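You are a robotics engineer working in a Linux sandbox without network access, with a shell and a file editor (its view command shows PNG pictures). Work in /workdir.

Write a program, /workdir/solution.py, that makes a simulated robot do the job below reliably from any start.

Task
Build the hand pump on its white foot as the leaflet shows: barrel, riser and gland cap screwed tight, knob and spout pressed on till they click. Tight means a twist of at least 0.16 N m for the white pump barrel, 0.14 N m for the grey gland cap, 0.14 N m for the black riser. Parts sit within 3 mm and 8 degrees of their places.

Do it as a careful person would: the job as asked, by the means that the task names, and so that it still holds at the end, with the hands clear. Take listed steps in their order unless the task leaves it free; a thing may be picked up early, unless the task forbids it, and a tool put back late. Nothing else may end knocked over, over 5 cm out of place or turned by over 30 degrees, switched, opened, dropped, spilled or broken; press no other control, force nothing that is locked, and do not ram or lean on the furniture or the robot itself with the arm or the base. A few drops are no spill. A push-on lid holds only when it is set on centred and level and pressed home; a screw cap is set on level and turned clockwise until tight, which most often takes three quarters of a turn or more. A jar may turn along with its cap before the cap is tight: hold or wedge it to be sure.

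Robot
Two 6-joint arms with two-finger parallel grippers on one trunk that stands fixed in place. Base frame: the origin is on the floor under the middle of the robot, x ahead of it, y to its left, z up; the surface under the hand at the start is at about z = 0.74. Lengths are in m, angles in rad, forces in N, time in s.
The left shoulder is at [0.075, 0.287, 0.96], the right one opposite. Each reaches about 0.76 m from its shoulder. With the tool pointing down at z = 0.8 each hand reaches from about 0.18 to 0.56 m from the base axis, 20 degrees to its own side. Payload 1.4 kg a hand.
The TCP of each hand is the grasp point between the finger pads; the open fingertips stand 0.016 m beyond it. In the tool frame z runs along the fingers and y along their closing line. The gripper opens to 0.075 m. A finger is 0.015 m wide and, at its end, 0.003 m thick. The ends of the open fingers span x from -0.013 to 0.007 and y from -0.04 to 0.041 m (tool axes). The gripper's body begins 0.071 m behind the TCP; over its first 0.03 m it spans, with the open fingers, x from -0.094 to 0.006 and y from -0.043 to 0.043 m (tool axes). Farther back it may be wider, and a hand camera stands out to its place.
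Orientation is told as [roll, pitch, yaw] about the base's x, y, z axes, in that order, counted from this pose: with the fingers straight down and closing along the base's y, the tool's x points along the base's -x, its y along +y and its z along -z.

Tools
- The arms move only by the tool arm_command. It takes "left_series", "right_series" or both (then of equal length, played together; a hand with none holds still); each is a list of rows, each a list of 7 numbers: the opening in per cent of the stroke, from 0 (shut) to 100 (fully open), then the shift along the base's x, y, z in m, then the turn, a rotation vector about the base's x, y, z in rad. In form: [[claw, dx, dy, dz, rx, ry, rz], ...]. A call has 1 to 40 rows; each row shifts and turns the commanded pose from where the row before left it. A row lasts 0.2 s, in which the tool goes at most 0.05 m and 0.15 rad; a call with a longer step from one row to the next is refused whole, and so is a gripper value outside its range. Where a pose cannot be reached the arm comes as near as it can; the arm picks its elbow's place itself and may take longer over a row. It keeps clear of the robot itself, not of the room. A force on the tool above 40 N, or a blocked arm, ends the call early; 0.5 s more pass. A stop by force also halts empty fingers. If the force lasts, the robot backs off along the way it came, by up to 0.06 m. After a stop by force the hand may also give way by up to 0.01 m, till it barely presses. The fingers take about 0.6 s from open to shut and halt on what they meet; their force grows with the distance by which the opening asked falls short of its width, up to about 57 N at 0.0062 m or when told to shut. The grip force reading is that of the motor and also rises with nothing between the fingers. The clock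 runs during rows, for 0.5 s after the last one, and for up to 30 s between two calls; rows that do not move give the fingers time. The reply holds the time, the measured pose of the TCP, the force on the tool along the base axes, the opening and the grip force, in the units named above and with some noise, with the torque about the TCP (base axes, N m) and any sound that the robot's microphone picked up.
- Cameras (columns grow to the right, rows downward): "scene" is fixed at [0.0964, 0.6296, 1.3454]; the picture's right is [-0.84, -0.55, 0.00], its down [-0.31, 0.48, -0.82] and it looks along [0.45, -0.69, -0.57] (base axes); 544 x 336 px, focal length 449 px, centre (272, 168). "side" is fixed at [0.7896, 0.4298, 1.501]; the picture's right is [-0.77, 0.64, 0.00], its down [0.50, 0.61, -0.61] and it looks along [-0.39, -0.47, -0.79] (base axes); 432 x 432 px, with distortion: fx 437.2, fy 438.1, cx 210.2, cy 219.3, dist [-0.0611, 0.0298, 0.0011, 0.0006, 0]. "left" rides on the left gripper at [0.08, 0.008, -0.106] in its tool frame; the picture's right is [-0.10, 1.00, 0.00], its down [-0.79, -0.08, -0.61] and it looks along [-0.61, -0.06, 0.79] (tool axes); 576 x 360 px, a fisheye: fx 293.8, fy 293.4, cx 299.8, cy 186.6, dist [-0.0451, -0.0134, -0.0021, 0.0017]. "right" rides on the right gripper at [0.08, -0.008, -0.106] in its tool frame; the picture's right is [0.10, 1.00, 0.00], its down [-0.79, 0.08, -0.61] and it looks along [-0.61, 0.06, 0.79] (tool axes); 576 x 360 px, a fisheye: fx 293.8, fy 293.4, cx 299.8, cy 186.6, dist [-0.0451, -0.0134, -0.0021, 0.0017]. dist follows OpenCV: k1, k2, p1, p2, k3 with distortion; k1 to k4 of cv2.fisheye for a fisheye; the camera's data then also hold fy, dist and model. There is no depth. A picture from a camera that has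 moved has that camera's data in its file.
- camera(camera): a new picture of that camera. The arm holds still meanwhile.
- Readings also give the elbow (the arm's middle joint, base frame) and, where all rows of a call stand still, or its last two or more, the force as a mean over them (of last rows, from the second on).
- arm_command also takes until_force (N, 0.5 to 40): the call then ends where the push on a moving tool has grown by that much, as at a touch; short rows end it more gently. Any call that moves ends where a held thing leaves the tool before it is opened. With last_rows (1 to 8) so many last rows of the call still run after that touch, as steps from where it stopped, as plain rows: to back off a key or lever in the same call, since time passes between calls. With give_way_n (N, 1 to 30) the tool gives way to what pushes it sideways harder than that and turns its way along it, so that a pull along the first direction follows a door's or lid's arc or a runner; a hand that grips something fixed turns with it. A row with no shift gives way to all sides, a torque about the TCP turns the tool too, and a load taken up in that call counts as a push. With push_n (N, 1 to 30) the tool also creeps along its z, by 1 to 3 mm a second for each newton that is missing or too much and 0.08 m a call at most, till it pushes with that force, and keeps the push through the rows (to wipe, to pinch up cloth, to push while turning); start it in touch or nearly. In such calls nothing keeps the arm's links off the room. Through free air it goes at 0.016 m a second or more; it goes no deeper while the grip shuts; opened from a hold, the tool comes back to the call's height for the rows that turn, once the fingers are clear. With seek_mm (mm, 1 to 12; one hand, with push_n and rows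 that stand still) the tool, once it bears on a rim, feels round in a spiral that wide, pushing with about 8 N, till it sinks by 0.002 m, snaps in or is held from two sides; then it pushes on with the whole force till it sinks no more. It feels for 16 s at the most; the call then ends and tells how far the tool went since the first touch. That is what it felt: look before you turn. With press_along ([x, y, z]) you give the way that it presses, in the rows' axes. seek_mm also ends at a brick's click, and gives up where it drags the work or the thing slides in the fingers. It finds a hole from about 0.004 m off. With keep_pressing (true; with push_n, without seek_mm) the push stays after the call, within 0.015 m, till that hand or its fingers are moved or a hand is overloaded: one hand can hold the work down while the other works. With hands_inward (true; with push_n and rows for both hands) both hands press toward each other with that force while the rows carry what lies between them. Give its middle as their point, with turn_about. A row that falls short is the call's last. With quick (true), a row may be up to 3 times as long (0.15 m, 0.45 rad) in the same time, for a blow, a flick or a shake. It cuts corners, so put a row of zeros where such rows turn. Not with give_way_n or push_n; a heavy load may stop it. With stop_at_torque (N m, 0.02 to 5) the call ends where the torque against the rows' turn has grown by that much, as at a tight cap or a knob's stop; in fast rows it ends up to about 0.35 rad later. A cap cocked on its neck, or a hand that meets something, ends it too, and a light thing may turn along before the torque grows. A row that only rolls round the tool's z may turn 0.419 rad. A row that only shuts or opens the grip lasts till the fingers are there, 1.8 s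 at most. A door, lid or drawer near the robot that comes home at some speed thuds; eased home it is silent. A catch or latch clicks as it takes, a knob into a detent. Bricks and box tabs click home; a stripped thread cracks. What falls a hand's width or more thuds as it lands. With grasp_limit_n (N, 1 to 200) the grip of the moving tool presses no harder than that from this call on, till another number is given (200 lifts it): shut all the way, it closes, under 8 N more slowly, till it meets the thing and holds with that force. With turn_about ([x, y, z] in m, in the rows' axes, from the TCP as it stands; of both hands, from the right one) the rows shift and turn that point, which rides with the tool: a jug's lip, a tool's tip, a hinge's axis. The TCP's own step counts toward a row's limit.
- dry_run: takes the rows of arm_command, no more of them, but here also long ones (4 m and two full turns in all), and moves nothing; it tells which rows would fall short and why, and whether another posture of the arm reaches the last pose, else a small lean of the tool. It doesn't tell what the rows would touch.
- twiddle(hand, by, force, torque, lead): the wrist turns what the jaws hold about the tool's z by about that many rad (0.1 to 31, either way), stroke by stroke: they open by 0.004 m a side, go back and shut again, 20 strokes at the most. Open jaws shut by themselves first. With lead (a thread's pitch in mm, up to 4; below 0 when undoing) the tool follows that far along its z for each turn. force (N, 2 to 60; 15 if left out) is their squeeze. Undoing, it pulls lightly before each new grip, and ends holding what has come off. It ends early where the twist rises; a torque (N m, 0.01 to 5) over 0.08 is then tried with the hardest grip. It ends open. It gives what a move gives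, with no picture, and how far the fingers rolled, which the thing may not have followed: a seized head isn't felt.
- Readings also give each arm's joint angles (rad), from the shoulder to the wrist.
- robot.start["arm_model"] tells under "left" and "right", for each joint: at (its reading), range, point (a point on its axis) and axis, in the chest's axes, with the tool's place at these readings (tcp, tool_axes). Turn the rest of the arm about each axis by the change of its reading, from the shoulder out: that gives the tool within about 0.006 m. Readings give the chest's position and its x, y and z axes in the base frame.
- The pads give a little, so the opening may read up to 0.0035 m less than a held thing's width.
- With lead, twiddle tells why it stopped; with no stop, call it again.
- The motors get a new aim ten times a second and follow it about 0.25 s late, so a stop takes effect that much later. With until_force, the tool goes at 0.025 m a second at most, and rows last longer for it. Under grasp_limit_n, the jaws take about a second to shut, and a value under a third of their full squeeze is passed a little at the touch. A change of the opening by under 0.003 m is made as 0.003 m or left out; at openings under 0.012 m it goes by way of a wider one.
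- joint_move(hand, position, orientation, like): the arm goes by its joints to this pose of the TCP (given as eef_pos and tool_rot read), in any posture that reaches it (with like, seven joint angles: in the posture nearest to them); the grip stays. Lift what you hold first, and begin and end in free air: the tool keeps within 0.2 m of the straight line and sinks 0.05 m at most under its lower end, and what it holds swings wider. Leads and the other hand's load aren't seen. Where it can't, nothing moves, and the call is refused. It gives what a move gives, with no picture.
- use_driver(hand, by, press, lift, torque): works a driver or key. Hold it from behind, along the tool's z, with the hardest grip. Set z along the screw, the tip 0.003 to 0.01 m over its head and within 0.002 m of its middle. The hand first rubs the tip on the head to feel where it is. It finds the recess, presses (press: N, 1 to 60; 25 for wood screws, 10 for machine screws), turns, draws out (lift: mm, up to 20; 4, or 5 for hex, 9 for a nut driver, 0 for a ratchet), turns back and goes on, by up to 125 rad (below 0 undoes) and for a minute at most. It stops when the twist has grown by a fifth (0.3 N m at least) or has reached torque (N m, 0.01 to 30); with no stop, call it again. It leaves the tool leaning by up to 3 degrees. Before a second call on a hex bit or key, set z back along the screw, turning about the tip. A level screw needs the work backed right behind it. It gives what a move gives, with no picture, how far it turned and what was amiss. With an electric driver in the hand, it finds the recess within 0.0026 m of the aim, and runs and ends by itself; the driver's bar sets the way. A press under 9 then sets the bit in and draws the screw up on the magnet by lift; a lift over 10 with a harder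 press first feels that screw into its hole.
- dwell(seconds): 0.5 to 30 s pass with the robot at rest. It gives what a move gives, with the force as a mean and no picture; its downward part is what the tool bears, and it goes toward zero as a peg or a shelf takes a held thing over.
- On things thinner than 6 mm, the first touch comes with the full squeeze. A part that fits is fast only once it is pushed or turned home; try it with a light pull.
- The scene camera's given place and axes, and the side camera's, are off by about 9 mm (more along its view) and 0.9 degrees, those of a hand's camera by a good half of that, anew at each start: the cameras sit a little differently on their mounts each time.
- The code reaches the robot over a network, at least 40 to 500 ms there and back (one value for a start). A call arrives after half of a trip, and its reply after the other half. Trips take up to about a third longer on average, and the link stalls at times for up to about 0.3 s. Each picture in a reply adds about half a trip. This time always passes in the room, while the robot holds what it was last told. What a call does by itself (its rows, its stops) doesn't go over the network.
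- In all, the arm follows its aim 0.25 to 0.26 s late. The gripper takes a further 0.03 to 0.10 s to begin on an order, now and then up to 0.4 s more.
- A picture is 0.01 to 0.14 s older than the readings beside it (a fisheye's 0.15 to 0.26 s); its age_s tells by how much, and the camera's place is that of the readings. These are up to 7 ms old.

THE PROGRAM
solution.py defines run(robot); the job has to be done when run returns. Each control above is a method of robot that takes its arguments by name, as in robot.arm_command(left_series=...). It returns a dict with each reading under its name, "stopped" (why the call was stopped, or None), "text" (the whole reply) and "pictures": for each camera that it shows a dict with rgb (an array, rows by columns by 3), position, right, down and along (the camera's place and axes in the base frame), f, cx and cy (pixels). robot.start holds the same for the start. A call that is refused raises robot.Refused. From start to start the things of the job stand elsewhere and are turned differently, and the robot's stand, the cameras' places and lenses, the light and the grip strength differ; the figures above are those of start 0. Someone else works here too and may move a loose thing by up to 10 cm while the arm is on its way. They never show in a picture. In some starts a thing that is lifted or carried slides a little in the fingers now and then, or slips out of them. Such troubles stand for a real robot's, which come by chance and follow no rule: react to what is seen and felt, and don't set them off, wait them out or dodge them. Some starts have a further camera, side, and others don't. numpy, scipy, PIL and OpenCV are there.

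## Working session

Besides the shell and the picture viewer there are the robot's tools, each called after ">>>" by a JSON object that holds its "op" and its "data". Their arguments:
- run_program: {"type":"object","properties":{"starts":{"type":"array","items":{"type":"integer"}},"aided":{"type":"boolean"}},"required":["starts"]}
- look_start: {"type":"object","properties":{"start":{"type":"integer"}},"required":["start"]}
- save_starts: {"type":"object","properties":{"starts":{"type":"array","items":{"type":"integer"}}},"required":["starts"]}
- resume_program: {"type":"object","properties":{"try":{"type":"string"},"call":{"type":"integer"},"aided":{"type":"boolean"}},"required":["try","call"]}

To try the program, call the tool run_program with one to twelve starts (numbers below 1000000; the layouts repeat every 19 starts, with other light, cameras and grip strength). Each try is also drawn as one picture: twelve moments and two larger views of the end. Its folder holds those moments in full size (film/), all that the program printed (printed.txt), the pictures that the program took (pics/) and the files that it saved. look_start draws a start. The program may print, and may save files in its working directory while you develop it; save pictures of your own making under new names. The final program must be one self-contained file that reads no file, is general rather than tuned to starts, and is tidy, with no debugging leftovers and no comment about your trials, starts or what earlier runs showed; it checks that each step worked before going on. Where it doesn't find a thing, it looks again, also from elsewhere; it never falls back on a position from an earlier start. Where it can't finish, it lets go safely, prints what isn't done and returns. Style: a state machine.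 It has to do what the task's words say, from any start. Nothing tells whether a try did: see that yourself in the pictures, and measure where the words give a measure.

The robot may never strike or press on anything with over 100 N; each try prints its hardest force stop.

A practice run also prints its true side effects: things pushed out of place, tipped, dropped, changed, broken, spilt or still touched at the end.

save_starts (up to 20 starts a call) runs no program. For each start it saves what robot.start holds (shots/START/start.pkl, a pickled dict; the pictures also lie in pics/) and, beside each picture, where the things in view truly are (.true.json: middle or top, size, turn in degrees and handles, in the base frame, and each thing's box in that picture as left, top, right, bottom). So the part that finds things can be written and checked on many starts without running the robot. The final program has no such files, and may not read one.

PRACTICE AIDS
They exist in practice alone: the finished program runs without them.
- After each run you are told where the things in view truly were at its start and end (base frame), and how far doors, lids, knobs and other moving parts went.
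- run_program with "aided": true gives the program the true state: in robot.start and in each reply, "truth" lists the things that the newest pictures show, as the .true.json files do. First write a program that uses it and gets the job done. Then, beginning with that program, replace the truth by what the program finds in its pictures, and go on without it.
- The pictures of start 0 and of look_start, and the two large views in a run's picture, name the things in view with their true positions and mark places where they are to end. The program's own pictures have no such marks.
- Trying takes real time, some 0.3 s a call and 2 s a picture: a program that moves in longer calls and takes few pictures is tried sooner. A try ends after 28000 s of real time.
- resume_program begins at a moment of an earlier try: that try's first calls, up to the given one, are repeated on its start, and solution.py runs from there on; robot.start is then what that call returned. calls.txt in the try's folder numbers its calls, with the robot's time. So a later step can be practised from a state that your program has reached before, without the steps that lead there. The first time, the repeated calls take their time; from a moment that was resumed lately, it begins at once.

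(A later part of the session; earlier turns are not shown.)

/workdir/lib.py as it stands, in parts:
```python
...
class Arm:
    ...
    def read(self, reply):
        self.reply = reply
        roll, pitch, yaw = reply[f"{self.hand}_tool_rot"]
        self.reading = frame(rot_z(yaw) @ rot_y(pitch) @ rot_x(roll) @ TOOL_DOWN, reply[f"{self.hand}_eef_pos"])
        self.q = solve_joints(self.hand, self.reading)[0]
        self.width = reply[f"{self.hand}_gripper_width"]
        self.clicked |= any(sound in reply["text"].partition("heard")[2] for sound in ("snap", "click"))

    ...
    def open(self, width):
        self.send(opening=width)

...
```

```bash
cd /workdir && s(){ echo "== $1"; awk -F'[][]' -v a=$2 -v b=$3 '$2>=a && $2<=b' runs/$1/log.txt | cut -c1-200; }; s 051_start196 705 760; s 051_start200 104 125;  s 051_start202 515 600
```

```text
== 051_start196
[707]   built 0.65 284 [ 0.2  1.1 67.7] [-0.4 -1.7] yaw -106
[707] SWIVEL spout 
[712]   settle [ 0.2 -0.1 -0.9] 
[713]   stroke right tilt 32 arc -74 w 11 op 34 z 153
[714]   grip 38 11.2 34.9
[719]    tw 7 3 7 5 5
[722] VERIFY spout 
[723]   built 0.55 92 [ 1.2 -1.2 65.9] [-1.9  1.1] yaw -179
[725]   built 0.61 239 [ 1.4 -0.8 66.9] [-2.4  0.8] yaw -179
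[725] NOTE it isn't home
[725] PRESS spout 
[732]   settle [ 2.5  0.2 -0.8] 
[733]   straight [ 5.3 -1.1 -3.5]
[734]   straight [ 4.6 -0.7 -5.6]
[734] TROUBLE the fingers met something 
[734] RECOVER spout 
[737]   straight [ 3.9 -0.7 -4.6]
[737] VERIFY spout 
[738]   built 0.66 100 [-0.  -0.2 70.2] [-2.6  0.6] yaw 179
[740]   built 0.68 235 [ 0.4  0.1 66. ] [-2.2  0.2] yaw 179
[740] NOTE it isn't home
[740] PRESS spout 
[746]   settle [ 2.8 -1.  -1.8] 
[747]   straight [ 3.6 -3.3 -1.8]
[748]   straight [ 3.4 -1.9 -3. ]
[748]   stroke left tilt 20 arc -1 w 11 op 34 z 153
[749]   grip 200 11.1 55.6
[750]   push 10  [-1.4 -0.3  4.3]
[751]   push 15  [-1.8 -0.7  9.4]
[752]   SOUND heard: snap
[752]   push 20  [ 0.9 -0.8 16.6]
[755]   straight [ 5.9 -0.2 -3.6]
[755] VERIFY spout 
[756]   built 0.66 98 [ 0.6  0.2 68.3] [-0.8 -0.3] yaw 176
[758]   built 0.67 205 [-1.1  0.8 63.6] [ 1.4 -0.7] yaw 176
[758] FINISH spout 
[759] END todo 0
[759] cpu 154 rss 588
== 051_start200
[104] VERIFY valve 
[105]   built 0.86 29 [ 0.  -0.4 40.3] [-0.1 -0.2] yaw 76
[107]   built 0.84 59 [-0.  -0.1 39.1] [-0.1  0.2] yaw 75
[107] CK 2
[107] APPROACH valve  |r t0 z13 ->seat
[113]   straight [-5.  -0.6 -4.5]
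[114]   straight [-3.5 -0.4 -5.4]
[114] TROUBLE the fingers didn't get round it 
[114] RECOVER valve 
[117]   straight [ 2.3  0.7 -1. ]
[117] APPROACH valve  |r t40 z17 ->seat
[123]   straight [3.  0.8 1.4]
[125]   grip 38 14.4 30.7
== 051_start202
[516]   straight [ 0.4  1.2 -2.4]
[516] VERIFY plunger 
[517]   built 0.66 74 [ 0.1  0.4 69.6] [ 0.1 -0.2] yaw 0
[519]   built 0.64 139 [-0.1  0.7 70.6] [ 0.4 -0.3] yaw -0
[519] CK 6
[519] APPROACH cap  |l t10 z4 ->seat
[526]   grip 38 52.7 32.8
[528]   hold 0.536 [-1.5 -0.   0.9  0.3 -1.2  0. ] foot [True]
[528] SET_IN cap  |l t9 z4 ->seat
[530]   hold 0.658 [ 0.  -0.4  0.1 -0.4  0.4  0.1] foot [True]
[530]   lowest 8
[530]   opening [-3.    3.31]
[533]   settle [ 0.1  1.  -0.2] [ -3.1   4.1 147. ] [ 0. -0.]
[535]   push 4 [ -2.    2.4 141. ] [-0.2  0.6] [ 0.  -0.1  9.2]
[535]   in [ -2.    2.4 141. ] [-0.2  0.6]
[537]   settle [-0.1 -0.4 -0.2] [ -3.3   2.7 147. ] [0. 0.]
[539]   push 4 [ -1.9   1.8 140.9] [-0.3  0.4] [-3.1  0.6  3.5]
[539]   in [ -1.9   1.8 140.9] [-0.3  0.4]
[541]   settle [ 0.7 -0.3  0.2] [ -0.8   1.6 147.4] [ 0.1 -0. ]
[543]   push 4 [ -0.9   1.7 141.4] [-0.   0.3] [-2.8  1.3  3.1]
[543]   in [ -0.9   1.7 141.4] [-0.   0.3]
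[546]   settle [-0.7  0.3 -1.8] [ -5.5   4.5 145.5] [0.1 0.1]
[548]   push 4 [ -3.5   4.  141.3] [-0.2  0.3] [-3.   0.4  3.6]
[548]   in [ -3.5   4.  141.3] [-0.2  0.3]
[549]   settle [ 0.1  0.7 -1.1] [  0.2   1.5 146.1] [ 0.2 -0.2]
[551]   push 4 [  0.2   1.  141.1] [-0.2  0.2] [-3.6  0.5  3.1]
[551]   in [  0.2   1.  141.1] [-0.2  0.2]
[554]   settle [1.  0.6 0.7] [ -5.5   5.9 148. ] [-0.3 -0. ]
[556]   push 4 [ -6.4   5.3 141.4] [-0.1  0.2] [-2.1  0.9  6.3]
[556]   in [ -6.4   5.3 141.4] [-0.1  0.2]
[559]   settle [ 0.3 -0.6 -1.1] [ -1.2   3.2 146.2] [ 0.5 -0.1]
[561]   push 4 [ -0.1   3.  141.3] [-0.1  0.2] [-3.9  0.8  2.2]
[561]   in [ -0.1   3.  141.3] [-0.1  0.2]
[563]   settle [ 0.6 -0.4  0.9] [ -4.3   2.  148.1] [-0.   0.1]
[565]   push 4 [ -4.9   2.3 141.2] [0.1 0.2] [-0.6  0.4  7.4]
[565]   in [ -4.9   2.3 141.2] [0.1 0.2]
[565] TROUBLE it doesn't go in 
[565] RECOVER cap 
[567]   straight [-2.2  1.3 -3.3]
[568]   hold 0.722 [ 0.1  0.  -0.1 -0.3 -0.3  0. ] foot [True]
[568] SET_IN cap  |l t9 z4 ->seat
[573]   hold 0.673 [ 1.   0.2 -1.3  1.5  0.   8.4] foot [True, False]
[573] SET_IN cap  |l t9 z2 ->seat
[578]   hold 0.661 [ 0.2  0.1 -0.5  0.5  0.6 -5.4] foot [True, False]
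[578] SET_IN cap  |l t9 z2 ->seat
[583]   hold 0.654 [-1.2 -0.1  1.7 -1.  -0.4 -0.6] foot [True, True]
[583]   lowest 8
[583]   opening [-2.23  0.28]
[585]   settle [0.3 0.9 1.2] [ -1.7   0.8 148.3] [ 0.2 -0.1]
[587]   push 4 [ -2.    0.7 141.3] [0.1 0. ] [-4.   0.1  2.4]
[587]   in [ -2.    0.7 141.3] [0.1 0. ]
[589]   settle [ 0.1 -0.9  0.6] [ -1.9  -1.  147.7] [-0.1  0.1]
[591]   push 4 [ -1.8  -1.3 141.6] [0.1 0.4] [-3.1  0.5  3.2]
[591]   in [ -1.8  -1.3 141.6] [0.1 0.4]
[592]   settle [-0.1  0.3 -1.7] [ -0.1  -0.3 145.4] [ 0.3 -0.2]
[593]   in [  1.   -1.  135.9] [-0.2  0. ]
[593]   opening [0.33 0.28]
[594]   settle [ 0.1 -0.3  0.7] [  0.7  -0.4 120.8] [-0.3  0.1]
[595]   in [  1.2   0.2 111.1] [-0.4  0.3]
[597]   push 4 [  1.5  -0.1 110.7] [-0.4  0.3] [-3.5  1.5  4.5]
[600]   straight [-1.1  2.7 -2. ]
[600] VERIFY cap 
```

```bash
cd /workdir && python - <<'E'
import glob,re
for f in sorted(glob.glob('runs/0[3-5]*/log.txt')):
    L=open(f).read().split('\n');ap=gr='';state=''
    n=0
    for i,l in enumerate(L):
        m=re.match(r'\[(\d+)\] +(.*)',l)
        if not m: continue
        t=m.group(2)
        if t.startswith('APPROACH'): ap=t[9:50]
        if t.startswith('grip'): gr=t;n+=1
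        if re.match(r'[A-Z_]{4,} ',t) and not t.startswith(('STOP','SOUND')): state=t.split()[0]
        if 'left the tool' in t and state in('APPROACH','SET_IN','SET_DOWN'):
            print(f[5:-8],m.group(1),n,state,t[16:23],ap,gr,'|',[x[:45] for x in L[i+1:i+12] if 'hunt' in x or 'hold' in x][:1])
E
```

```text
037_start53 695 10 APPROACH row 10  spout  |r t90 z40 ->93(0.48,-0.19) |r t90 grip 38 10.7 30.9 | ['[705]   hunt spout 0.58 [643.93 -82.69 747.94']
038_start11 439 14 SET_DOWN row 24  riser  |r t100 z45 ->99(0.38,-0.02) |r t7 grip 38 26.1 34.2 | ['[489]   hunt black riser 0.49 [334.75 -75.41 ']
041_start143 167 5 SET_IN row 5 ( barrel  |l t80 z55 ->seat grip 38 41.9 33.8 | ['[236]   hunt white barrel 0.48 [ 676.12 -523.']
047_start182 134 4 APPROACH row 7 ( barrel  |l t-50 z29 ->seat grip 38 41.8 30.5 | ['[144]   hunt white barrel 0.75 [591.36 189.36']
050_start191 170 5 SET_DOWN row 24  valve  |l t-90 z16 ->90(0.45,0.03) |l t60 grip 38 14.6 34 | ['[179]   hunt yellow outlet valve 0.72 [391.51']
050_start194 355 7 APPROACH row 7 ( riser  |r t70 z44 ->seat grip 38 26 33.5 | ['[364]   hunt black riser 0.62 [ 586.23 -207.0']
051_start197 307 5 SET_IN row 10  riser  |r t-50 z38 ->seat grip 38 32.9 34.5 | ['[320]   hunt black riser 0.73 [557.23 -34.38 ']
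051_start202 319 6 APPROACH row 7 ( riser  |l t-50 z45 ->seat grip 38 26 36.8 | ['[328]   hunt black riser 0.65 [535.89 -25.71 ']
```

>>> {"op": "run_program", "data": {"starts": [217,218,203,205,206,207]}}

```text
start 217: the program ran to its end; ended at 2040 s after 800 calls; force stops 0; side effects: none; picture: runs/052_start217/film.png
truly, at the start (base frame, m): green strainer middle [0.675, -0.072, 0.751], turned -156.0 degrees; red inlet valve middle [0.404, -0.047, 0.751], turned -62.0 degrees; yellow outlet valve middle [0.47, -0.305, 0.751], turned 154.0 degrees; pump plunger middle [0.342, -0.099, 0.782], turned 72.0 degrees; white pump barrel middle [0.561, -0.219, 0.764], turned -54.0 degrees; black riser middle [0.399, -0.293, 0.757], turned -45.0 degrees; grey gland cap middle [0.566, 0.104, 0.749], turned 116.0 degrees; blue pump knob middle [0.588, -0.048, 0.753], turned -118.0 degrees; swivel spout middle [0.377, -0.387, 0.748], turned -29.0 degrees; round charger middle [0.187, -0.428, 0.757], turned -135.0 degrees; black dust cap middle [0.134, -0.368, 0.75], turned -135.0 degrees; battery voltmeter middle [0.24, -0.481, 0.754], turned -135.0 degrees; leaflet middle [0.755, -0.296, 0.873], turned -128.0 degrees
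truly, at the end (base frame, m): green strainer middle [0.502, -0.121, 0.781], turned -174.0 degrees; red inlet valve middle [0.502, -0.121, 0.79], turned -142.0 degrees; yellow outlet valve middle [0.442, -0.18, 0.782], turned 165.0 degrees; pump plunger middle [0.502, -0.12, 0.853], turned 88.0 degrees; white pump barrel middle [0.502, -0.12, 0.813], turned -150.0 degrees; black riser middle [0.442, -0.18, 0.796], turned -151.0 degrees; grey gland cap middle [0.502, -0.12, 0.852], turned 101.0 degrees; blue pump knob middle [0.502, -0.12, 0.896], turned -132.0 degrees; swivel spout middle [0.427, -0.165, 0.854], turned -135.0 degrees; battery voltmeter middle [0.24, -0.481, 0.754], turned -135.0 degrees; round charger middle [0.187, -0.428, 0.757], turned -135.0 degrees; black dust cap middle [0.134, -0.368, 0.75], turned -135.0 degrees; switch panel fascia middle [0.064, -0.601, 0.782], turned -135.0 degrees; leaflet middle [0.268, -0.763, 0.873], turned -135.0 degrees; cable cleat middle [0.68, 0.58, 1.209], turned -115.0 degrees

start 218: the program ran to its end; ended at 1926 s after 783 calls; force stops 0; side effects: none; picture: runs/052_start218/film.png
truly, at the start (base frame, m): green strainer middle [0.391, 0.133, 0.751], turned 96.0 degrees; red inlet valve middle [0.629, -0.108, 0.751], turned -143.0 degrees; yellow outlet valve middle [0.379, 0.191, 0.751], turned -105.0 degrees; pump plunger middle [0.505, 0.33, 0.782], turned -65.0 degrees; white pump barrel middle [0.569, 0.052, 0.764], turned 92.0 degrees; black riser middle [0.334, -0.162, 0.757], turned -120.0 degrees; grey gland cap middle [0.405, 0.277, 0.749], turned -166.0 degrees; blue pump knob middle [0.573, 0.379, 0.753], turned -156.0 degrees; swivel spout middle [0.523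, -0.106, 0.748], turned -63.0 degrees; black dust cap middle [0.405, -0.315, 0.75], turned -90.0 degrees; round charger middle [0.485, -0.32, 0.757], turned -90.0 degrees; red blade fuse middle [0.385, -0.397, 0.754], turned -90.0 degrees
truly, at the end (base frame, m): green strainer middle [0.49, 0.12, 0.781], turned 63.0 degrees; red inlet valve middle [0.491, 0.12, 0.79], turned -112.0 degrees; yellow outlet valve middle [0.49, 0.035, 0.782], turned -134.0 degrees; pump plunger middle [0.491, 0.119, 0.853], turned -95.0 degrees; white pump barrel middle [0.49, 0.12, 0.813], turned -123.0 degrees; black riser middle [0.49, 0.035, 0.796], turned -88.0 degrees; grey gland cap middle [0.49, 0.12, 0.852], turned 175.0 degrees; blue pump knob middle [0.491, 0.119, 0.896], turned 160.0 degrees; swivel spout middle [0.469, 0.035, 0.854], turned -91.0 degrees; red blade fuse middle [0.385, -0.397, 0.754], turned -90.0 degrees; blue blade fuse middle [0.385, -0.445, 0.754], turned -90.0 degrees; black dust cap middle [0.405, -0.315, 0.75], turned -90.0 degrees; orange blade fuse middle [0.385, -0.493, 0.754], turned -90.0 degrees; round charger middle [0.485, -0.32, 0.757], turned -90.0 degrees; switch panel fascia middle [0.52, -0.53, 0.782], turned -90.0 degrees; battery voltmeter middle [0.56, -0.32, 0.754], turned -90.0 degrees

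start 203: the program ran to its end; ended at 2147 s after 814 calls; force stops 0; side effects: none; picture: runs/052_start203/film.png
truly, at the start (base frame, m): green strainer middle [0.534, -0.209, 0.751], turned 112.0 degrees; red inlet valve middle [0.654, -0.075, 0.751], turned -120.0 degrees; yellow outlet valve middle [0.578, -0.365, 0.751], turned 70.0 degrees; pump plunger middle [0.451, -0.042, 0.782], turned -66.0 degrees; white pump barrel middle [0.65, 0.079, 0.764], turned -102.0 degrees; black riser middle [0.612, -0.205, 0.757], turned 148.0 degrees; grey gland cap middle [0.5, 0.167, 0.749], turned -91.0 degrees; blue pump knob middle [0.453, 0.238, 0.753], turned 27.0 degrees; swivel spout middle [0.368, -0.313, 0.746], turned 117.0 degrees; black dust cap middle [0.455, -0.415, 0.75], turned -90.0 degrees; red blade fuse middle [0.435, -0.497, 0.754], turned -90.0 degrees; round charger middle [0.535, -0.42, 0.757], turned -90.0 degrees; blue blade fuse middle [0.435, -0.545, 0.754], turned -90.0 degrees; battery voltmeter middle [0.61, -0.42, 0.754], turned -90.0 degrees; orange blade fuse middle [0.435, -0.593, 0.754], turned -90.0 degrees
truly, at the end (base frame, m): green strainer middle [0.54, 0.02, 0.781], turned 176.0 degrees; red inlet valve middle [0.54, 0.02, 0.79], turned -105.0 degrees; yellow outlet valve middle [0.54, -0.065, 0.782], turned 114.0 degrees; pump plunger middle [0.541, 0.019, 0.853], turned -48.0 degrees; white pump barrel middle [0.54, 0.02, 0.813], turned 111.0 degrees; black riser middle [0.54, -0.065, 0.796], turned -101.0 degrees; grey gland cap middle [0.54, 0.02, 0.852], turned -92.0 degrees; blue pump knob middle [0.54, 0.02, 0.896], turned 10.0 degrees; swivel spout middle [0.519, -0.066, 0.854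], turned -88.0 degrees; black dust cap middle [0.455, -0.415, 0.75], turned -90.0 degrees; red blade fuse middle [0.435, -0.497, 0.754], turned -90.0 degrees; round charger middle [0.535, -0.42, 0.757], turned -90.0 degrees; blue blade fuse middle [0.435, -0.545, 0.754], turned -90.0 degrees; orange blade fuse middle [0.435, -0.593, 0.754], turned -90.0 degrees; battery voltmeter middle [0.61, -0.42, 0.754], turned -90.0 degrees; switch panel fascia middle [0.57, -0.63, 0.782], turned -90.0 degrees

start 205: the program ran to its end; ended at 2149 s after 791 calls; force stops 0; side effects: none; picture: runs/052_start205/film.png
truly, at the start (base frame, m): green strainer middle [0.505, 0.284, 0.751], turned 20.0 degrees; red inlet valve middle [0.582, 0.044, 0.751], turned -175.0 degrees; yellow outlet valve middle [0.331, 0.031, 0.751], turned 40.0 degrees; pump plunger middle [0.349, 0.105, 0.782], turned -158.0 degrees; white pump barrel middle [0.612, 0.308, 0.764], turned 168.0 degrees; black riser middle [0.588, 0.129, 0.757], turned 77.0 degrees; grey gland cap middle [0.523, 0.409, 0.749], turned -70.0 degrees; blue pump knob middle [0.443, 0.284, 0.753], turned -12.0 degrees; swivel spout middle [0.638, -0.077, 0.748], turned 119.0 degrees; black dust cap middle [0.405, -0.265, 0.75], turned -90.0 degrees; round charger middle [0.485, -0.27, 0.757], turned -90.0 degrees; red blade fuse middle [0.385, -0.347, 0.754], turned -90.0 degrees; battery voltmeter middle [0.56, -0.27, 0.754], turned -90.0 degrees; blue blade fuse middle [0.385, -0.395, 0.754], turned -90.0 degrees
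truly, at the end (base frame, m): green strainer middle [0.489, 0.17, 0.781], turned 0.0 degrees; red inlet valve middle [0.489, 0.17, 0.79], turned -159.0 degrees; yellow outlet valve middle [0.489, 0.085, 0.782], turned -23.0 degrees; pump plunger middle [0.491, 0.17, 0.853], turned -137.0 degrees; white pump barrel middle [0.49, 0.17, 0.813], turned -116.0 degrees; black riser middle [0.49, 0.085, 0.796], turned 164.0 degrees; grey gland cap middle [0.49, 0.17, 0.852], turned -101.0 degrees; blue pump knob middle [0.491, 0.17, 0.896], turned -26.0 degrees; swivel spout middle [0.469, 0.086, 0.854], turned -92.0 degrees; red blade fuse middle [0.385, -0.347, 0.754], turned -90.0 degrees; blue blade fuse middle [0.385, -0.395, 0.754], turned -90.0 degrees; orange blade fuse middle [0.385, -0.443, 0.754], turned -90.0 degrees; black dust cap middle [0.405, -0.265, 0.75], turned -90.0 degrees; round charger middle [0.485, -0.27, 0.757], turned -90.0 degrees; switch panel fascia middle [0.52, -0.48, 0.782], turned -90.0 degrees; battery voltmeter middle [0.56, -0.27, 0.754], turned -90.0 degrees

start 206: the program ran to its end; ended at 1866 s after 787 calls; force stops 0; side effects: none; picture: runs/052_start206/film.png
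truly, at the start (base frame, m): green strainer middle [0.625, -0.055, 0.751], turned 97.0 degrees; red inlet valve middle [0.382, -0.039, 0.751], turned -109.0 degrees; yellow outlet valve middle [0.583, 0.075, 0.751], turned -171.0 degrees; pump plunger middle [0.381, 0.33, 0.782], turned -115.0 degrees; white pump barrel middle [0.616, 0.257, 0.764], turned 12.0 degrees; black riser middle [0.378, 0.067, 0.757], turned 72.0 degrees; grey gland cap middle [0.435, 0.237, 0.749], turned -175.0 degrees; blue pump knob middle [0.519, 0.204, 0.753], turned -166.0 degrees; swivel spout middle [0.465, -0.168, 0.748], turned 62.0 degrees; red blade fuse middle [0.385, -0.447, 0.754], turned -90.0 degrees; blue blade fuse middle [0.385, -0.495, 0.754], turned -90.0 degrees; orange blade fuse middle [0.385, -0.543, 0.754], turned -90.0 degrees; black dust cap middle [0.405, -0.365, 0.75], turned -90.0 degrees; round charger middle [0.485, -0.37, 0.757], turned -90.0 degrees; switch panel fascia middle [0.52, -0.58, 0.782], turned -90.0 degrees; battery voltmeter middle [0.56, -0.37, 0.754], turned -90.0 degrees
truly, at the end (base frame, m): green strainer middle [0.49, 0.07, 0.781], turned 112.0 degrees; red inlet valve middle [0.49, 0.07, 0.79], turned -21.0 degrees; yellow outlet valve middle [0.491, -0.016, 0.782], turned -175.0 degrees; pump plunger middle [0.489, 0.07, 0.853], turned -149.0 degrees; white pump barrel middle [0.49, 0.07, 0.813], turned 135.0 degrees; black riser middle [0.49, -0.015, 0.796], turned 141.0 degrees; grey gland cap middle [0.49, 0.07, 0.852], turned 138.0 degrees; blue pump knob middle [0.489, 0.07, 0.896], turned 178.0 degrees; swivel spout middle [0.469, -0.014, 0.854], turned -92.0 degrees; black dust cap middle [0.405, -0.365, 0.75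], turned -90.0 degrees; red blade fuse middle [0.385, -0.447, 0.754], turned -90.0 degrees; blue blade fuse middle [0.385, -0.495, 0.754], turned -90.0 degrees; round charger middle [0.485, -0.37, 0.757], turned -90.0 degrees; orange blade fuse middle [0.385, -0.543, 0.754], turned -90.0 degrees; battery voltmeter middle [0.56, -0.37, 0.754], turned -90.0 degrees; switch panel fascia middle [0.52, -0.58, 0.782], turned -90.0 degrees

start 207: the program ran to its end; ended at 2009 s after 802 calls; force stops 0; side effects: none; picture: runs/052_start207/film.png
truly, at the start (base frame, m): green strainer middle [0.376, 0.023, 0.751], turned 49.0 degrees; red inlet valve middle [0.378, -0.145, 0.751], turned 141.0 degrees; yellow outlet valve middle [0.5, -0.168, 0.751], turned -163.0 degrees; pump plunger middle [0.569, 0.213, 0.782], turned -42.0 degrees; white pump barrel middle [0.397, 0.141, 0.764], turned 147.0 degrees; black riser middle [0.512, -0.263, 0.757], turned -166.0 degrees; grey gland cap middle [0.456, 0.243, 0.749], turned -149.0 degrees; blue pump knob middle [0.529, 0.147, 0.753], turned 165.0 degrees; swivel spout middle [0.329, -0.331, 0.748], turned 180.0 degrees; cable cleat middle [0.12, 0.641, 1.209], turned -70.0 degrees; black dust cap middle [0.405, -0.415, 0.75], turned -90.0 degrees; round charger middle [0.485, -0.42, 0.757], turned -90.0 degrees; red blade fuse middle [0.385, -0.497, 0.754], turned -90.0 degrees
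truly, at the end (base frame, m): green strainer middle [0.49, 0.019, 0.781], turned 62.0 degrees; red inlet valve middle [0.49, 0.019, 0.79], turned 140.0 degrees; yellow outlet valve middle [0.49, -0.064, 0.782], turned 136.0 degrees; pump plunger middle [0.491, 0.02, 0.853], turned -66.0 degrees; white pump barrel middle [0.49, 0.02, 0.813], turned -124.0 degrees; black riser middle [0.49, -0.065, 0.796], turned -77.0 degrees; grey gland cap middle [0.49, 0.02, 0.852], turned 173.0 degrees; blue pump knob middle [0.491, 0.02, 0.896], turned 151.0 degrees; swivel spout middle [0.469, -0.065, 0.854], turned -90.0 degrees; black dust cap middle [0.405, -0.415, 0.75], turned -90.0 degrees; red blade fuse middle [0.385, -0.497, 0.754], turned -90.0 degrees; round charger middle [0.485, -0.42, 0.757], turned -90.0 degrees; blue blade fuse middle [0.385, -0.545, 0.754], turned -90.0 degrees; battery voltmeter middle [0.56, -0.42, 0.754], turned -90.0 degrees; orange blade fuse middle [0.385, -0.593, 0.754], turned -90.0 degrees; cable cleat middle [0.12, 0.641, 1.209], turned -70.0 degrees
```

```bash
cd /workdir && python dev/sm.py 052 | cut -c1-900; cat runs/052_*/printed.txt | head
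```

```text
052_start203 .75 .80 .69 .83 .69 .66 .68 .73 .52 #0 [64 it moved away ] [69 it is no longer there ] hunt:strainer 0.73 p1 #1 p1 #2 p1 #3a #3b #3c #3d #3e #3f dn p1 s12 #4 p1 s12 #5 p1 #6 p2 s12 #7 p1 b *snap #8 p1 swivel s1 [773 it isn't home] swivel s1 [788 it isn't home] swivel s1 [800 it isn't home] *snap END todo 0
052_start205 .70 .81 .74 .81 .78 .72 .60 .69 .53 #0 p2 #1 p1 #2 p1 #3a #3b #3c #3d #3e #3f p2 s12 #4 p1 s12 #5 p1 #6 p8 [528 it doesn't go in ] p4 s12 #7 p1 *snap #8 dn p1 *snap END todo 0
052_start206 .78 .85 .76 .83 .74 .74 .68 .67 .54 #0 p1 #1 p1 #2 p1 #3a #3b #3c #3d #3e #3f dn p1 s12 #4 p1 s12 #5 p1 #6 p6 s12 #7 p1 b b b *snap #8 p1 swivel s1 [768 it isn't home] *snap END todo 0
052_start207 .73 .81 .79 .84 .78 .71 .69 .65 #0 p1 #1 p1 #2 p1 #3a hunt:spout 0.56 #3b #3c #3d #3e #3f p1 s12 #4 p1 s12 #5 p1 #6 p2 s12 #7 [653 it is no longer there ] hunt:knob 0.83 p1 b b b *snap #8 [704 the fingers met something ] [715 the fingers met something ] [726 the fingers met something ] p2 swivel s1 [786 it isn't home] *snap END todo 0
052_start217 .75 .82 .79 .83 .67 .67 .66 .58 #0 #0x dn #0y p1 #1 p7 #2 p1 #3a hunt:spout 0.62 #3b #3c #3d #3e #3f p1 s12 #4 p4 s12 #5 p1 #6 p2 s12 #7 p1 b b *snap #8 p1 *snap END todo 0
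052_start218 .74 .79 .80 .76 .75 .68 .68 .59 #0 p1 #1 p1 #2 p1 #3a hunt:spout 0.50 #3b #3c #3d #3e #3f p1 s12 #4 p1 s12 #5 p1 #6 p2 s12 #7 p1 *snap #8 p1 *snap END todo 0
```

```bash
cd /workdir && cat src/30_vision.py src/55_colours.py src/60_finding.py
```

```text
# ---------------------------------------------------------------------------- pictures

def sample(image, pixels, method=cv2.INTER_LINEAR):
    return cv2.remap(image, pixels[..., 0].astype(np.float32), pixels[..., 1].astype(np.float32),
                     method, borderMode=cv2.BORDER_REPLICATE)


class View:
    """A picture with its lens, the pose of its camera, and its colour gradients. Blockers are
    bodies that were in the way only at that moment."""

    def __init__(self, picture):
        self.rgb = np.asarray(picture["rgb"], np.uint8)
        self.focal = np.array([picture["f"], picture.get("fy", picture["f"])])
        self.centre = np.array([picture["cx"], picture["cy"]])
        self.fisheye = picture.get("model") == "fisheye"
        self.lens = list(picture.get("dist", [0] * 5))
        u, _, v = np.linalg.svd(np.array([picture[k] for k in ("right", "down", "along")]).T)
        self.pose = frame(u @ v, picture["position"])
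        image = self.rgb.astype(np.float32)
        image *= 110 / max(np.percentile(image[:150].mean(axis=2), 60), 30)
        grey = image.mean(axis=2, keepdims=True)
        image = cv2.GaussianBlur(grey + 1.5 * (image - grey), (0, 0), 0.6)
        self.slope_x = cv2.Sobel(image, -1, 1, 0, scale=1 / 8)
        self.slope_y = cv2.Sobel(image, -1, 0, 1, scale=1 / 8)
        rows, cols = np.indices(image.shape[:2])
        self.usable = np.pad(np.ones(np.subtract(rows.shape, 6), bool), 3)
        if self.fisheye:
            self.usable &= np.hypot(cols - self.centre[0], rows - self.centre[1]) < 0.97 * self.focal[0]
        self.doubt = np.diag(np.repeat([MM, 0.25 * DEG], 3) ** 2)
        self.blockers, self.classes, self.sighted = [], {}, False
        self.strokes = None

    @property
    def eye(self):
        return self.pose[:3, 3]

    def doubt_at(self, point):
        """The covariance that the doubt about the camera's pose gives to a thing at this point."""
        lever = np.eye(6)
        lever[:3, 3:] = np.cross(point - self.eye, np.eye(3))
        return lever @ self.doubt @ lever.T

    def project(self, points):
        local = (points - self.eye) @ self.pose[:3, :3]
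        off_axis = np.hypot(local[..., 0], local[..., 1]) + 1e-12
        k = self.lens
        if self.fisheye:
            angle = np.minimum(np.arctan2(off_axis, local[..., 2]), 1.4)
            a2 = angle * angle
            radius = angle * (1 + a2 * (k[0] + a2 * (k[1] + a2 * (k[2] + a2 * k[3]))))
        else:
            radius = np.minimum(off_axis / np.maximum(local[..., 2], 1e-6), 1.2)
            radius = radius * (1 + radius ** 2 * (k[0] + radius ** 2 * k[1]))
        return local[..., :2] * (radius / off_axis)[..., None] * self.focal + self.centre

    def index(self, pixels):
        """The row and column at which to look up these pixels."""
        height, width = self.usable.shape
        return (np.clip(pixels[..., 1] + 0.5, 0, height - 1).astype(int),
                np.clip(pixels[..., 0] + 0.5, 0, width - 1).astype(int))

    def shows(self, points, blockers=()):
        """Which points lie in the picture with none of the blockers in front."""
        shown = self.usable[self.index(self.project(points))]
        for body in [*blockers, *self.blockers]:
            if shown.any():
                shown[shown] = ~body.hides(points[shown], self.eye, 0.5 * MM)
        return shown

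    def silhouette(self, bodies, grow):
        """The pixels that the bodies cover, and those up to so many pixels away."""
        mask = np.zeros(self.usable.shape, np.uint8)
        for body in bodies:
            for lump in body.shape.lumps:
                placed = apply(body.pose, lump)
                placed = placed[unit(placed - self.eye) @ self.pose[:3, 2] > 0.2]
                if len(placed):
                    cv2.fillConvexPoly(mask, cv2.convexHull(np.rint(self.project(placed)).astype(np.int32)), 1)
        return cv2.dilate(mask, np.ones((2 * grow + 1,) * 2, np.uint8)) > 0

    def outline(self, body, blockers=(), pixels_apart=3.0):
        """The edges of a body that show in this picture, in the body's frame."""
        eye = apply(inverse(body.pose), self.eye)
        points, tangents = body.shape.edges(eye, pixels_apart * norm(eye - body.shape.middle) / self.focal[0])
        placed = apply(body.pose, points)
        shown = self.shows(placed, blockers)
        shown[shown] = ~body.hides(placed[shown], self.eye, -0.3 * MM)
        return points[shown], tangents[shown]

    def normals(self, points, tangents):
        pixels = self.project(points)
        along = unit(1e4 * (self.project(points + 1e-4 * tangents) - pixels))
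        return pixels, along[..., ::-1] * [1, -1]

    def find_edges(self, pixels, normals, reach):
        """Along each normal: the offsets at which the picture has an edge, and how clear each is."""
        offsets = np.arange(-reach - 0.5, reach + 0.6, 0.5)
        grid = pixels[:, None] + offsets[:, None] * normals[:, None]
        gx, gy = (sample(slope, grid, cv2.INTER_CUBIC) for slope in (self.slope_x, self.slope_y))
        nx, ny = normals[:, None, None, 0], normals[:, None, None, 1]
        across, along = norm(gx * nx + gy * ny), norm(gx * ny - gy * nx)
        a, b, c = across[:, :-2], across[:, 1:-1], across[:, 2:]
        peak = (b > a) & (b >= c)
        offsets = offsets[1:-1] + 0.25 * peak * (a - c) / np.minimum(a - 2 * b + c, -1e-6)
        clear = (peak * np.maximum(b - 1.5 * along[:, 1:-1], 0)) ** 2
        return offsets, clear / (clear + 36) * (0.3 + 0.7 * b / (across.max(axis=1, keepdims=True) + 1e-6))

    def edge_strength(self, pixels, normals):
        """A quick, blurred measure of whether the picture has such edges, for wide searches."""
        if self.strokes is None:
            layers = []
            for nx, ny, _ in circle(8, 0, np.pi):
                clear = np.maximum(norm(self.slope_x * nx + self.slope_y * ny)
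                                   - 1.5 * norm(self.slope_x * ny - self.slope_y * nx), 0)
                layers.append(cv2.GaussianBlur((clear / (clear + 8)).astype(np.float32), (0, 0), 1.3))
            self.strokes = np.array(layers, np.float16) * self.usable
        layer = np.floor(np.arctan2(normals[..., 1], normals[..., 0]) / np.pi * 8).astype(int) % 8
        return self.strokes[(layer, *self.index(pixels))].astype(np.float32)


@dataclass
class Fit:
    """A fitted pose. Support is the share of the outline that the pictures bear out, count the
    length of that outline in samples, and information the weight that they give to each nudge."""
    pose: np.ndarray
    support: float = 0.0
    count: int = 0
    information: np.ndarray = None


def spread(shift, turn, axes=np.eye(3)):
    """The information matrix of a pose that may be off by so much along and about the axes."""
    matrix = np.zeros((6, 6))
    matrix[:3, :3] = axes / np.square(shift) @ axes.T
    matrix[3:, 3:] = axes / np.square(turn) @ axes.T
    return matrix


def fit_pose(shape, views, pose, prior, reaches=(5, 3, 2, 2), blockers=(), expected=None, pivot=None):
    """Moves a shape till its outline lies on the edges in the views.

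    The prior tells how firmly it is held to the expected pose, for turns about the pivot; the
    reaches tell how many pixels to search in each round."""
    expected = pose if expected is None else expected
    lever = frame(place=shape.middle if pivot is None else apply(inverse(expected), pivot))
    result = Fit(pose)
    for reach in reaches:
        found = []
        for view in views:
            points, tangents = view.outline(Body(shape, pose), blockers)
            if len(points):
                pixels, normals = view.normals(apply(pose, points), tangents @ pose[:3, :3].T)
                found.append((view, points, pixels, normals, *view.find_edges(pixels, normals, reach)))
        if sum(len(item[1]) for item in found) < 8:
            return Fit(pose)
        for _ in range(3):
            rows, misses, weights = [], [], []
            for view, points, pixels, normals, offsets, clarity in found:
                placed = apply(pose, points)
                seen = view.project(placed + 1e-5 * np.eye(4, 3)[:, None])
                slope = 1e5 * np.sum((seen[:3] - seen[3]) * normals, axis=2).T
                miss = offsets - np.sum((seen[3] - pixels) * normals, axis=1)[:, None]
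                belief = clarity * np.exp(-0.5 * (2.5 * miss / reach) ** 2)
                total = belief.sum(axis=1)
                rows.append(np.hstack([slope, np.cross(placed - (pose @ lever)[:3, 3], slope)]))
                misses.append(np.sum(belief * miss, axis=1) / (total + 1e-9))
                weights.append(total / (total + 0.15))
            rows, misses, weights = (np.concatenate(x) for x in (rows, misses, weights))
            weighted = rows.T * weights / (reach / 2) ** 2
            step = np.linalg.solve(weighted @ rows + prior,
                                   weighted @ misses - prior @ difference(pose @ lever, expected @ lever))
            pose = nudged(pose @ lever, step) @ inverse(lever)
        result = Fit(pose, weights.mean(), len(weights), weighted @ rows)
    return result


def outline_scores(shape, views, pose, others, blockers=()):
    """How well the outline at the pose would match the views if moved to each of the other poses."""
    total, count = np.zeros(len(others)), 0
    for view in views:
        points, tangents = view.outline(Body(shape, pose), blockers, pixels_apart=4.0)
        if len(points):
            _, normals = view.normals(apply(pose, points), tangents @ pose[:3, :3].T)
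            total += view.edge_strength(view.project(apply(others, points)), normals).sum(axis=1)
            count += len(points)
    return total / max(count, 1)
# ---------------------------------------------------------------------------- colours and free space

class Palette:
    """Sorts one camera's pixels into colour classes, judged against the white foot and the table."""

    def __init__(self):
        self.whites, self.tables = [], []

    def learn(self, view, foot, blockers):
        colours = log_colours(view)
        plate = np.vstack([line((x, -25 * MM, 29 * MM), (x, 15 * MM, 29 * MM), 12) for x in (-0.012, 0, 0.012)])
        around = np.vstack([circle(80) * [0.08 + k, 0.125 + k, 0] for k in np.arange(0, 0.08, 0.01)])
        for points, found in ((plate, self.whites), (around, self.tables)):
            placed = apply(foot, points)
            shown = view.shows(placed, blockers)
            if shown.mean() > 0.4:
                red, green, blue = colours[view.index(view.project(placed[shown]))].T
                tints = np.stack([red - green, blue - green], axis=1)[green < np.log(245)]
                if len(tints) > 10:
                    near = norm(tints[:, None] - tints[::3]) < 0.04
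                    found.append(tints[near[:, near.sum(axis=0).argmax()]].mean(axis=0))

    def sort(self, view):
        """Gives the view a map for each class, from 0 to 1."""
        table = np.median(self.tables, axis=0)
        white = np.median(self.whites, axis=0) if self.whites else table + [0.13, -0.04]
        gap = max(white[0] - table[0], 0.08)
        red, green, blue = np.moveaxis(log_colours(view) - np.float32([white[0], 0, white[1]]), -1, 0)
        redder, bluer = red - green + white[0] - table[0], blue - green + white[1] - table[1]
        tinted = (redder < 0.42 * gap) & (redder > -0.16) & (abs(bluer) < 0.11) & view.usable
        weights = tinted / (ndimage.uniform_filter(tinted.astype(np.float32), 5) + 1e-6) < 1.05
        typical = np.median(green[tinted & weights]) if (tinted & weights).sum() > 500 else np.median(green)
        light = green - typical
        bare = tinted & (light > -0.85) & (light < 0.6)
        bare = cv2.morphologyEx(cv2.medianBlur(bare.astype(np.uint8), 3), cv2.MORPH_OPEN, np.ones((4, 4), np.uint8))
        plain = (1 - bare) * ramp(np.hypot(red - green, blue - green), 0.26, 0.16)
        lit = ramp(np.maximum(np.maximum(red, green), blue) - typical, -1.1, -0.7)
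        classes = dict(table=bare, green=lit * ramp(green - np.maximum(red + 0.2, blue), 0.1, 0.22),
                       red=lit * ramp(red - np.maximum(green, blue), 0.4, 0.6),
                       blue=lit * ramp(blue - np.maximum(red, green - 0.35), 0.45, 0.6),
                       yellow=lit * ramp(np.minimum(red + 0.2, green) - blue, 0.7, 1.0) * ramp(red - green, 0.3, 0.2),
                       white=plain * (0.6 * ramp(light, -0.7, -0.35) + 0.4 * ramp(light, 0.0, 0.3)),
                       black=ramp(light, -0.45, -0.8) * (1 - bare),
                       grey=plain * ramp(light, -1.0, -0.6) * ramp(light, 0.75, 0.5),
                       metal=plain * ramp(light, -1.3, -0.7))
        view.classes = {name: (255 * share * view.usable).astype(np.uint8) for name, share in classes.items()}


class Ground:
    """The heights of all that stands about and is no known body, in a grid laid out by the foot.
    Space is free where a camera has seen the bare table through it, except low over the next work
    place to the right, where grey things may pass for table."""
    CELL, LAYER, TOP, NEIGHBOUR = 3 * MM, 6 * MM, 0.24, 0.37
    CORNER, SIZE = np.array([-0.39, -0.57, 0.0]), (240, 350)
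    LEVELS = np.array([0, 6, 12, 18, 24, 30, 42, 54, 72, 96, 120, 150, 192]) * MM

    def __init__(self, foot):
        self.corner = foot @ frame(place=self.CORNER)
        self.cells = apply(self.corner, np.moveaxis(np.indices((*self.SIZE, 1))[..., 0], 0, -1) * self.CELL)
        self.free = np.full(self.SIZE, self.TOP)
        self.heights = self.inside = self.field = None

    def index(self, points):
        spots = np.rint(apply(inverse(self.corner), points)[..., :2] / self.CELL).astype(int)
        return np.clip(spots[..., 0], 0, self.SIZE[0] - 1), np.clip(spots[..., 1], 0, self.SIZE[1] - 1)

    def carve(self, view):
        bare = (cv2.erode(view.classes["table"], np.ones((3, 3), np.uint8)) > 0) & ~view.silhouette(view.blockers, 4)
        for level in self.LEVELS:
            left = (self.free > level) & (norm(self.cells - view.eye) < 0.48)
            spots = view.index(view.project(self.cells[left] + UP * level))
            self.free[left] = np.where(bare[spots], level, self.free[left])

    def margins(self):
        """By how many cells each one lies behind the table's front edge, and short of its left end."""
        table = ndimage.binary_opening(self.free == 0, np.ones((5, 5)))
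        rows, cols = np.indices(self.SIZE)
        return (rows - np.percentile(table.argmax(axis=0)[table.any(axis=0)], 25),
                cols[:, ::-1] - np.percentile(table[:, ::-1].argmax(axis=1)[table.any(axis=1)], 25))

    def air(self):
        """The cells on these two edges and in the open air next to them."""
        behind, within = self.margins()
        return (behind < 6) | ((within < 4) & (within > -16))

    def bulky(self, bodies):
        """The cells of things much bigger than any part, such as the leaflet, other than these bodies."""
        solid = self.free > 0
        for body in bodies:
            solid &= body.distance(self.cells + UP * 10 * MM) > 15 * MM
        labels = ndimage.label(ndimage.binary_opening(solid, np.ones((5, 5))))[0]
        return (labels > 0) & (np.bincount(labels.ravel())[labels] * self.CELL ** 2 > 0.02)

    def update(self, views, bodies):
        """Works out the heights of what these bodies don't explain in the views, and the distance
        to them from each point above the table."""
        suspect, covered = np.zeros(self.SIZE, bool), np.zeros(self.SIZE, bool)
        for view in views:
            spots = view.index(view.project(self.cells))
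            seen = (view.usable & ~view.silhouette(view.blockers, 4))[spots] & (norm(self.cells - view.eye) < 0.48)
            known = view.silhouette(bodies, 4)[spots]
            covered |= seen & known
            suspect |= seen & ~known & (view.classes["table"][spots] == 0)
        inside, air = np.minimum(*self.margins()) > 7, self.air()
        solid = ndimage.binary_opening((self.free > 0) & (suspect | ~covered) & ~air, np.ones((5, 5)))
        self.heights = np.where(solid, ndimage.median_filter(self.free, 3) + MM, 0)
        apart = np.min([norm(self.cells - body.middle) - body.shape.bound for body in bodies], axis=0)
        beyond = -self.CORNER[1] - np.arange(self.SIZE[1]) * self.CELL - self.NEIGHBOUR
        self.heights = np.maximum(self.heights, 40 * MM * ((beyond > 0) & (apart > 15 * MM) & ~air))
        self.inside = inside & ~solid & (beyond < -35 * MM)
        empty = np.arange(0, self.TOP + 2 * self.LAYER, self.LAYER) >= self.heights[..., None]
        self.field = ndimage.distance_transform_edt(empty, (self.CELL, self.CELL, self.LAYER)).astype(np.float32)

    def distance(self, points):
        layer = np.clip((points[..., 2] - TABLE_Z) / self.LAYER + 0.5, 0, self.field.shape[2] - 1).astype(int)
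        return self.field[(*self.index(points), layer)] + np.maximum(points[..., 2] - TABLE_Z - self.TOP, 0)
# ---------------------------------------------------------------------------- finding the parts

@dataclass
class Sighting:
    """Where a part is, how firmly that is known, and how well the pictures bore it out."""
    pose: np.ndarray
    information: np.ndarray
    merit: float = 0.0
    count: int = 0


def resting(shift, turn):
    """The information about a thing that rests on the table, but may be shifted and turned on it."""
    return spread([shift, shift, 0.3 * MM], [0.4 * DEG, 0.4 * DEG, turn])


def colour_share(part, view, pose, blockers):
    """How much of the part's face has its colours in this view."""
    points, normals = apply(pose, part.skin), part.skin_normals @ pose[:3, :3].T
    points = points[np.sum(normals * unit(view.eye - points), axis=1) > 0.4]
    points = points[::len(points) // 60 + 1]
    spots = view.index(view.project(points[view.shows(points, blockers)]))
    return np.max([view.classes[name][spots] for name in part.colours], axis=0).mean() / 255 if len(spots[0]) else 0.0


def measure(part, views, pose, information, blockers, reaches=(4, 3, 2, 2)):
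    """Fits a part in each view by itself, since each camera is a little off, and merges the fits."""
    lever = frame(place=part.shape.middle)
    total, pull, merits, counts = information.copy(), np.zeros(6), [0.0], [0]
    for view in views:
        doubt = view.doubt_at(apply(pose, part.shape.middle))
        prior = np.linalg.inv(np.linalg.inv(information) + doubt)
        fit = fit_pose(part.shape, [view], pose, prior, reaches, blockers)
        if fit.count >= 12:
            merits.append(fit.support * min(1.0, 0.15 + 1.2 * colour_share(part, view, fit.pose, blockers)))
            counts.append(fit.count)
            if fit.support > 0.4:
                softened = np.linalg.inv(2 * np.eye(6) + fit.information @ doubt)
                total += softened @ fit.information
                pull += softened @ (fit.information + prior) @ difference(fit.pose @ lever, pose @ lever)
    pose = nudged(pose @ lever, np.linalg.solve(total, pull)) @ inverse(lever)
    return Sighting(pose, total, np.dot(merits, counts) / max(sum(counts), 1), sum(counts))


def best_views(views, pose, part, blockers, most):
    """The views that show the most of a part at this pose."""
    points = apply(pose, part.skin[::len(part.skin) // 20])
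    middle = points.mean(axis=0)
    worth = np.array([view.shows(points, blockers).mean() ** 2 / norm(middle - view.eye) for view in views])
    return [views[i] for i in np.argsort(-worth)[:most] if worth[i] > max(0.35 * worth.max(), 0.3)]


def colour_matches(part, rest, views, hidden, cells, cluttered):
    """Places where a level cut through the resting part meets its colours, with their scores."""
    step = Ground.CELL
    reach = int((part.shape.bound + 20 * MM) / step)
    window = cells[:2 * reach + 1, :2 * reach + 1] - cells[reach, reach]

    def cut(yaw, z):
        inside = (Body(part.shape, frame(rot_z(yaw)) @ rest).distance(window + UP * z) < MM).astype(np.uint8)
        if part.round and inside.any():
            cv2.fillConvexPoly(inside, cv2.convexHull(np.argwhere(inside.T)), 1)
        return inside > 0

    heights = apply(rest, part.skin)[:, 2].min() + np.arange(5, 45, 2) * MM
    height = np.average(heights, weights=np.array([cut(0, z).mean() for z in heights]) ** 10)
    share, seen = np.zeros(cells.shape[:2], np.float32), np.zeros(cells.shape[:2], np.float32)
    for view, mask in zip(views, hidden):
        points = cells * [1, 1, 0] + UP * height
        spots = view.index(view.project(points))
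        weight = (view.usable & ~mask)[spots] * ramp(norm(points - view.eye), 0.6, 0.3)
        share += weight * view.classes[part.colours[0]][spots] / 255
        seen += weight
    share /= seen + 0.1
    on_end = part.round and abs(rest[2, 2]) > 0.99
    yaws = np.arange(0, 360, 360 if on_end else 12) * DEG
    scores = []
    for yaw in yaws:
        inside = cut(yaw, height)
        away = ndimage.distance_transform_edt(~inside) * step
        near, around = (away > 4 * MM) & (away < 11 * MM), (away > 10 * MM) & (away < 20 * MM)
        scores.append(cv2.filter2D(share, -1, inside / inside.sum() - 0.8 * near / near.sum())
                      - 0.6 * cv2.filter2D(cluttered.astype(np.float32), -1, around / around.sum()))
    best, turns = np.max(scores, axis=0), yaws[np.argmax(scores, axis=0)]
    peaks = np.argwhere((best == ndimage.maximum_filter(best, 9)) & (best > 0.1))
    return sorted(((best[i, j], frame(rot_z(turns[i, j]), cells[i, j] * [1, 1, 0]) @ rest) for i, j in peaks),
                  key=lambda match: -match[0])[:4]


def align(part, views, pose, bodies):
    """Slides and turns a resting part till its outline matches best, and measures it there."""
    good = best_views(views, pose, part, bodies, 5)
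    if not good or min(body.distance(apply(pose, part.skin[::5])).min() for body in bodies) < -10 * MM:
        return Sighting(pose, None)
    middle = apply(pose, part.shape.middle)
    yaws = (0,) if part.round and abs(pose[2, 2]) > 0.99 else np.arange(-16, 17, 4) * DEG
    shifts = np.mgrid[-9:10:1.5, -9:10:1.5, 0:1].reshape(3, -1).T * MM
    others = np.vstack([shifted(turned_about(pose, middle, rot_z(yaw)), shifts) for yaw in yaws])
    pose = others[outline_scores(part.shape, good, pose, others, bodies).argmax()]
    return measure(part, good, pose, resting(2 * MM, 3 * DEG), bodies)


def best_first(sightings):
    return sorted(sightings, key=lambda sighting: -sighting.merit)


def search_part(part, views, ground, bodies, near=None, level=0.0):
    """Sightings of a part that rests on the table, or at a level above it on the foot, which is the
    first of the bodies. The search goes everywhere, or near a point."""
    window = np.s_[:, :]
    if near is not None:
        window = tuple(slice(max(spot - 55, 0), spot + 56) for spot in ground.index(near))
    cells = ground.cells[window]
    if level:
        cluttered = bodies[0].distance(cells + UP * level) > 25 * MM
        borne = bodies[0].distance(ground.cells + UP * level) < 15 * MM
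    else:
        cluttered = ((ground.free > 0) & ~ground.air())[window]
        for body in bodies:
            cluttered &= body.distance(cells + UP * 10 * MM) > 5 * MM
        borne = ground.margins()[0] > -8
    hidden = [view.silhouette((bodies[1:] if level else bodies) + view.blockers, 2) for view in views]
    matches = [(score, pose) for rest in part.rests
               for score, pose in colour_matches(part, shifted(rest, level * UP), views, hidden, cells, cluttered)
               if borne[ground.index(apply(pose, part.shape.middle))]]
    poses = [pose for score, pose in matches if score > 0.5 * max(score for score, _ in matches)]
    poses += [turned_about(pose, apply(pose, part.shape.middle), rot_z(np.pi)) for pose in poses
              if part.round and abs(pose[2, 2]) < 0.99]
    return best_first(align(part, views, pose, bodies) for pose in poses)


def search_leaning(part, views, level, bodies, pivot, lowest, highest):
    """Sightings of a part that leans away from a level pose about a pivot, at heights in a range."""
    shifts = np.mgrid[-6:7:2, -6:7:2, lowest / MM:highest / MM:2].reshape(3, -1).T * MM
    guesses = []
    for lean, count in ((8, 6), (16, 12), (25, 16)):
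        for axis in circle(count):
            pose = turned_about(level, apply(level, pivot), rot(lean * DEG * axis))
            others = shifted(pose, shifts)
            scores = outline_scores(part.shape, views, others[len(others) // 2], others, bodies)
            guesses.append((scores.max(), others[scores.argmax()]))
    return [measure(part, views, pose, spread(2 * MM, 6 * DEG), bodies, (5, 3, 2, 2))
            for _, pose in sorted(guesses, key=lambda guess: -guess[0])[:4]]
```

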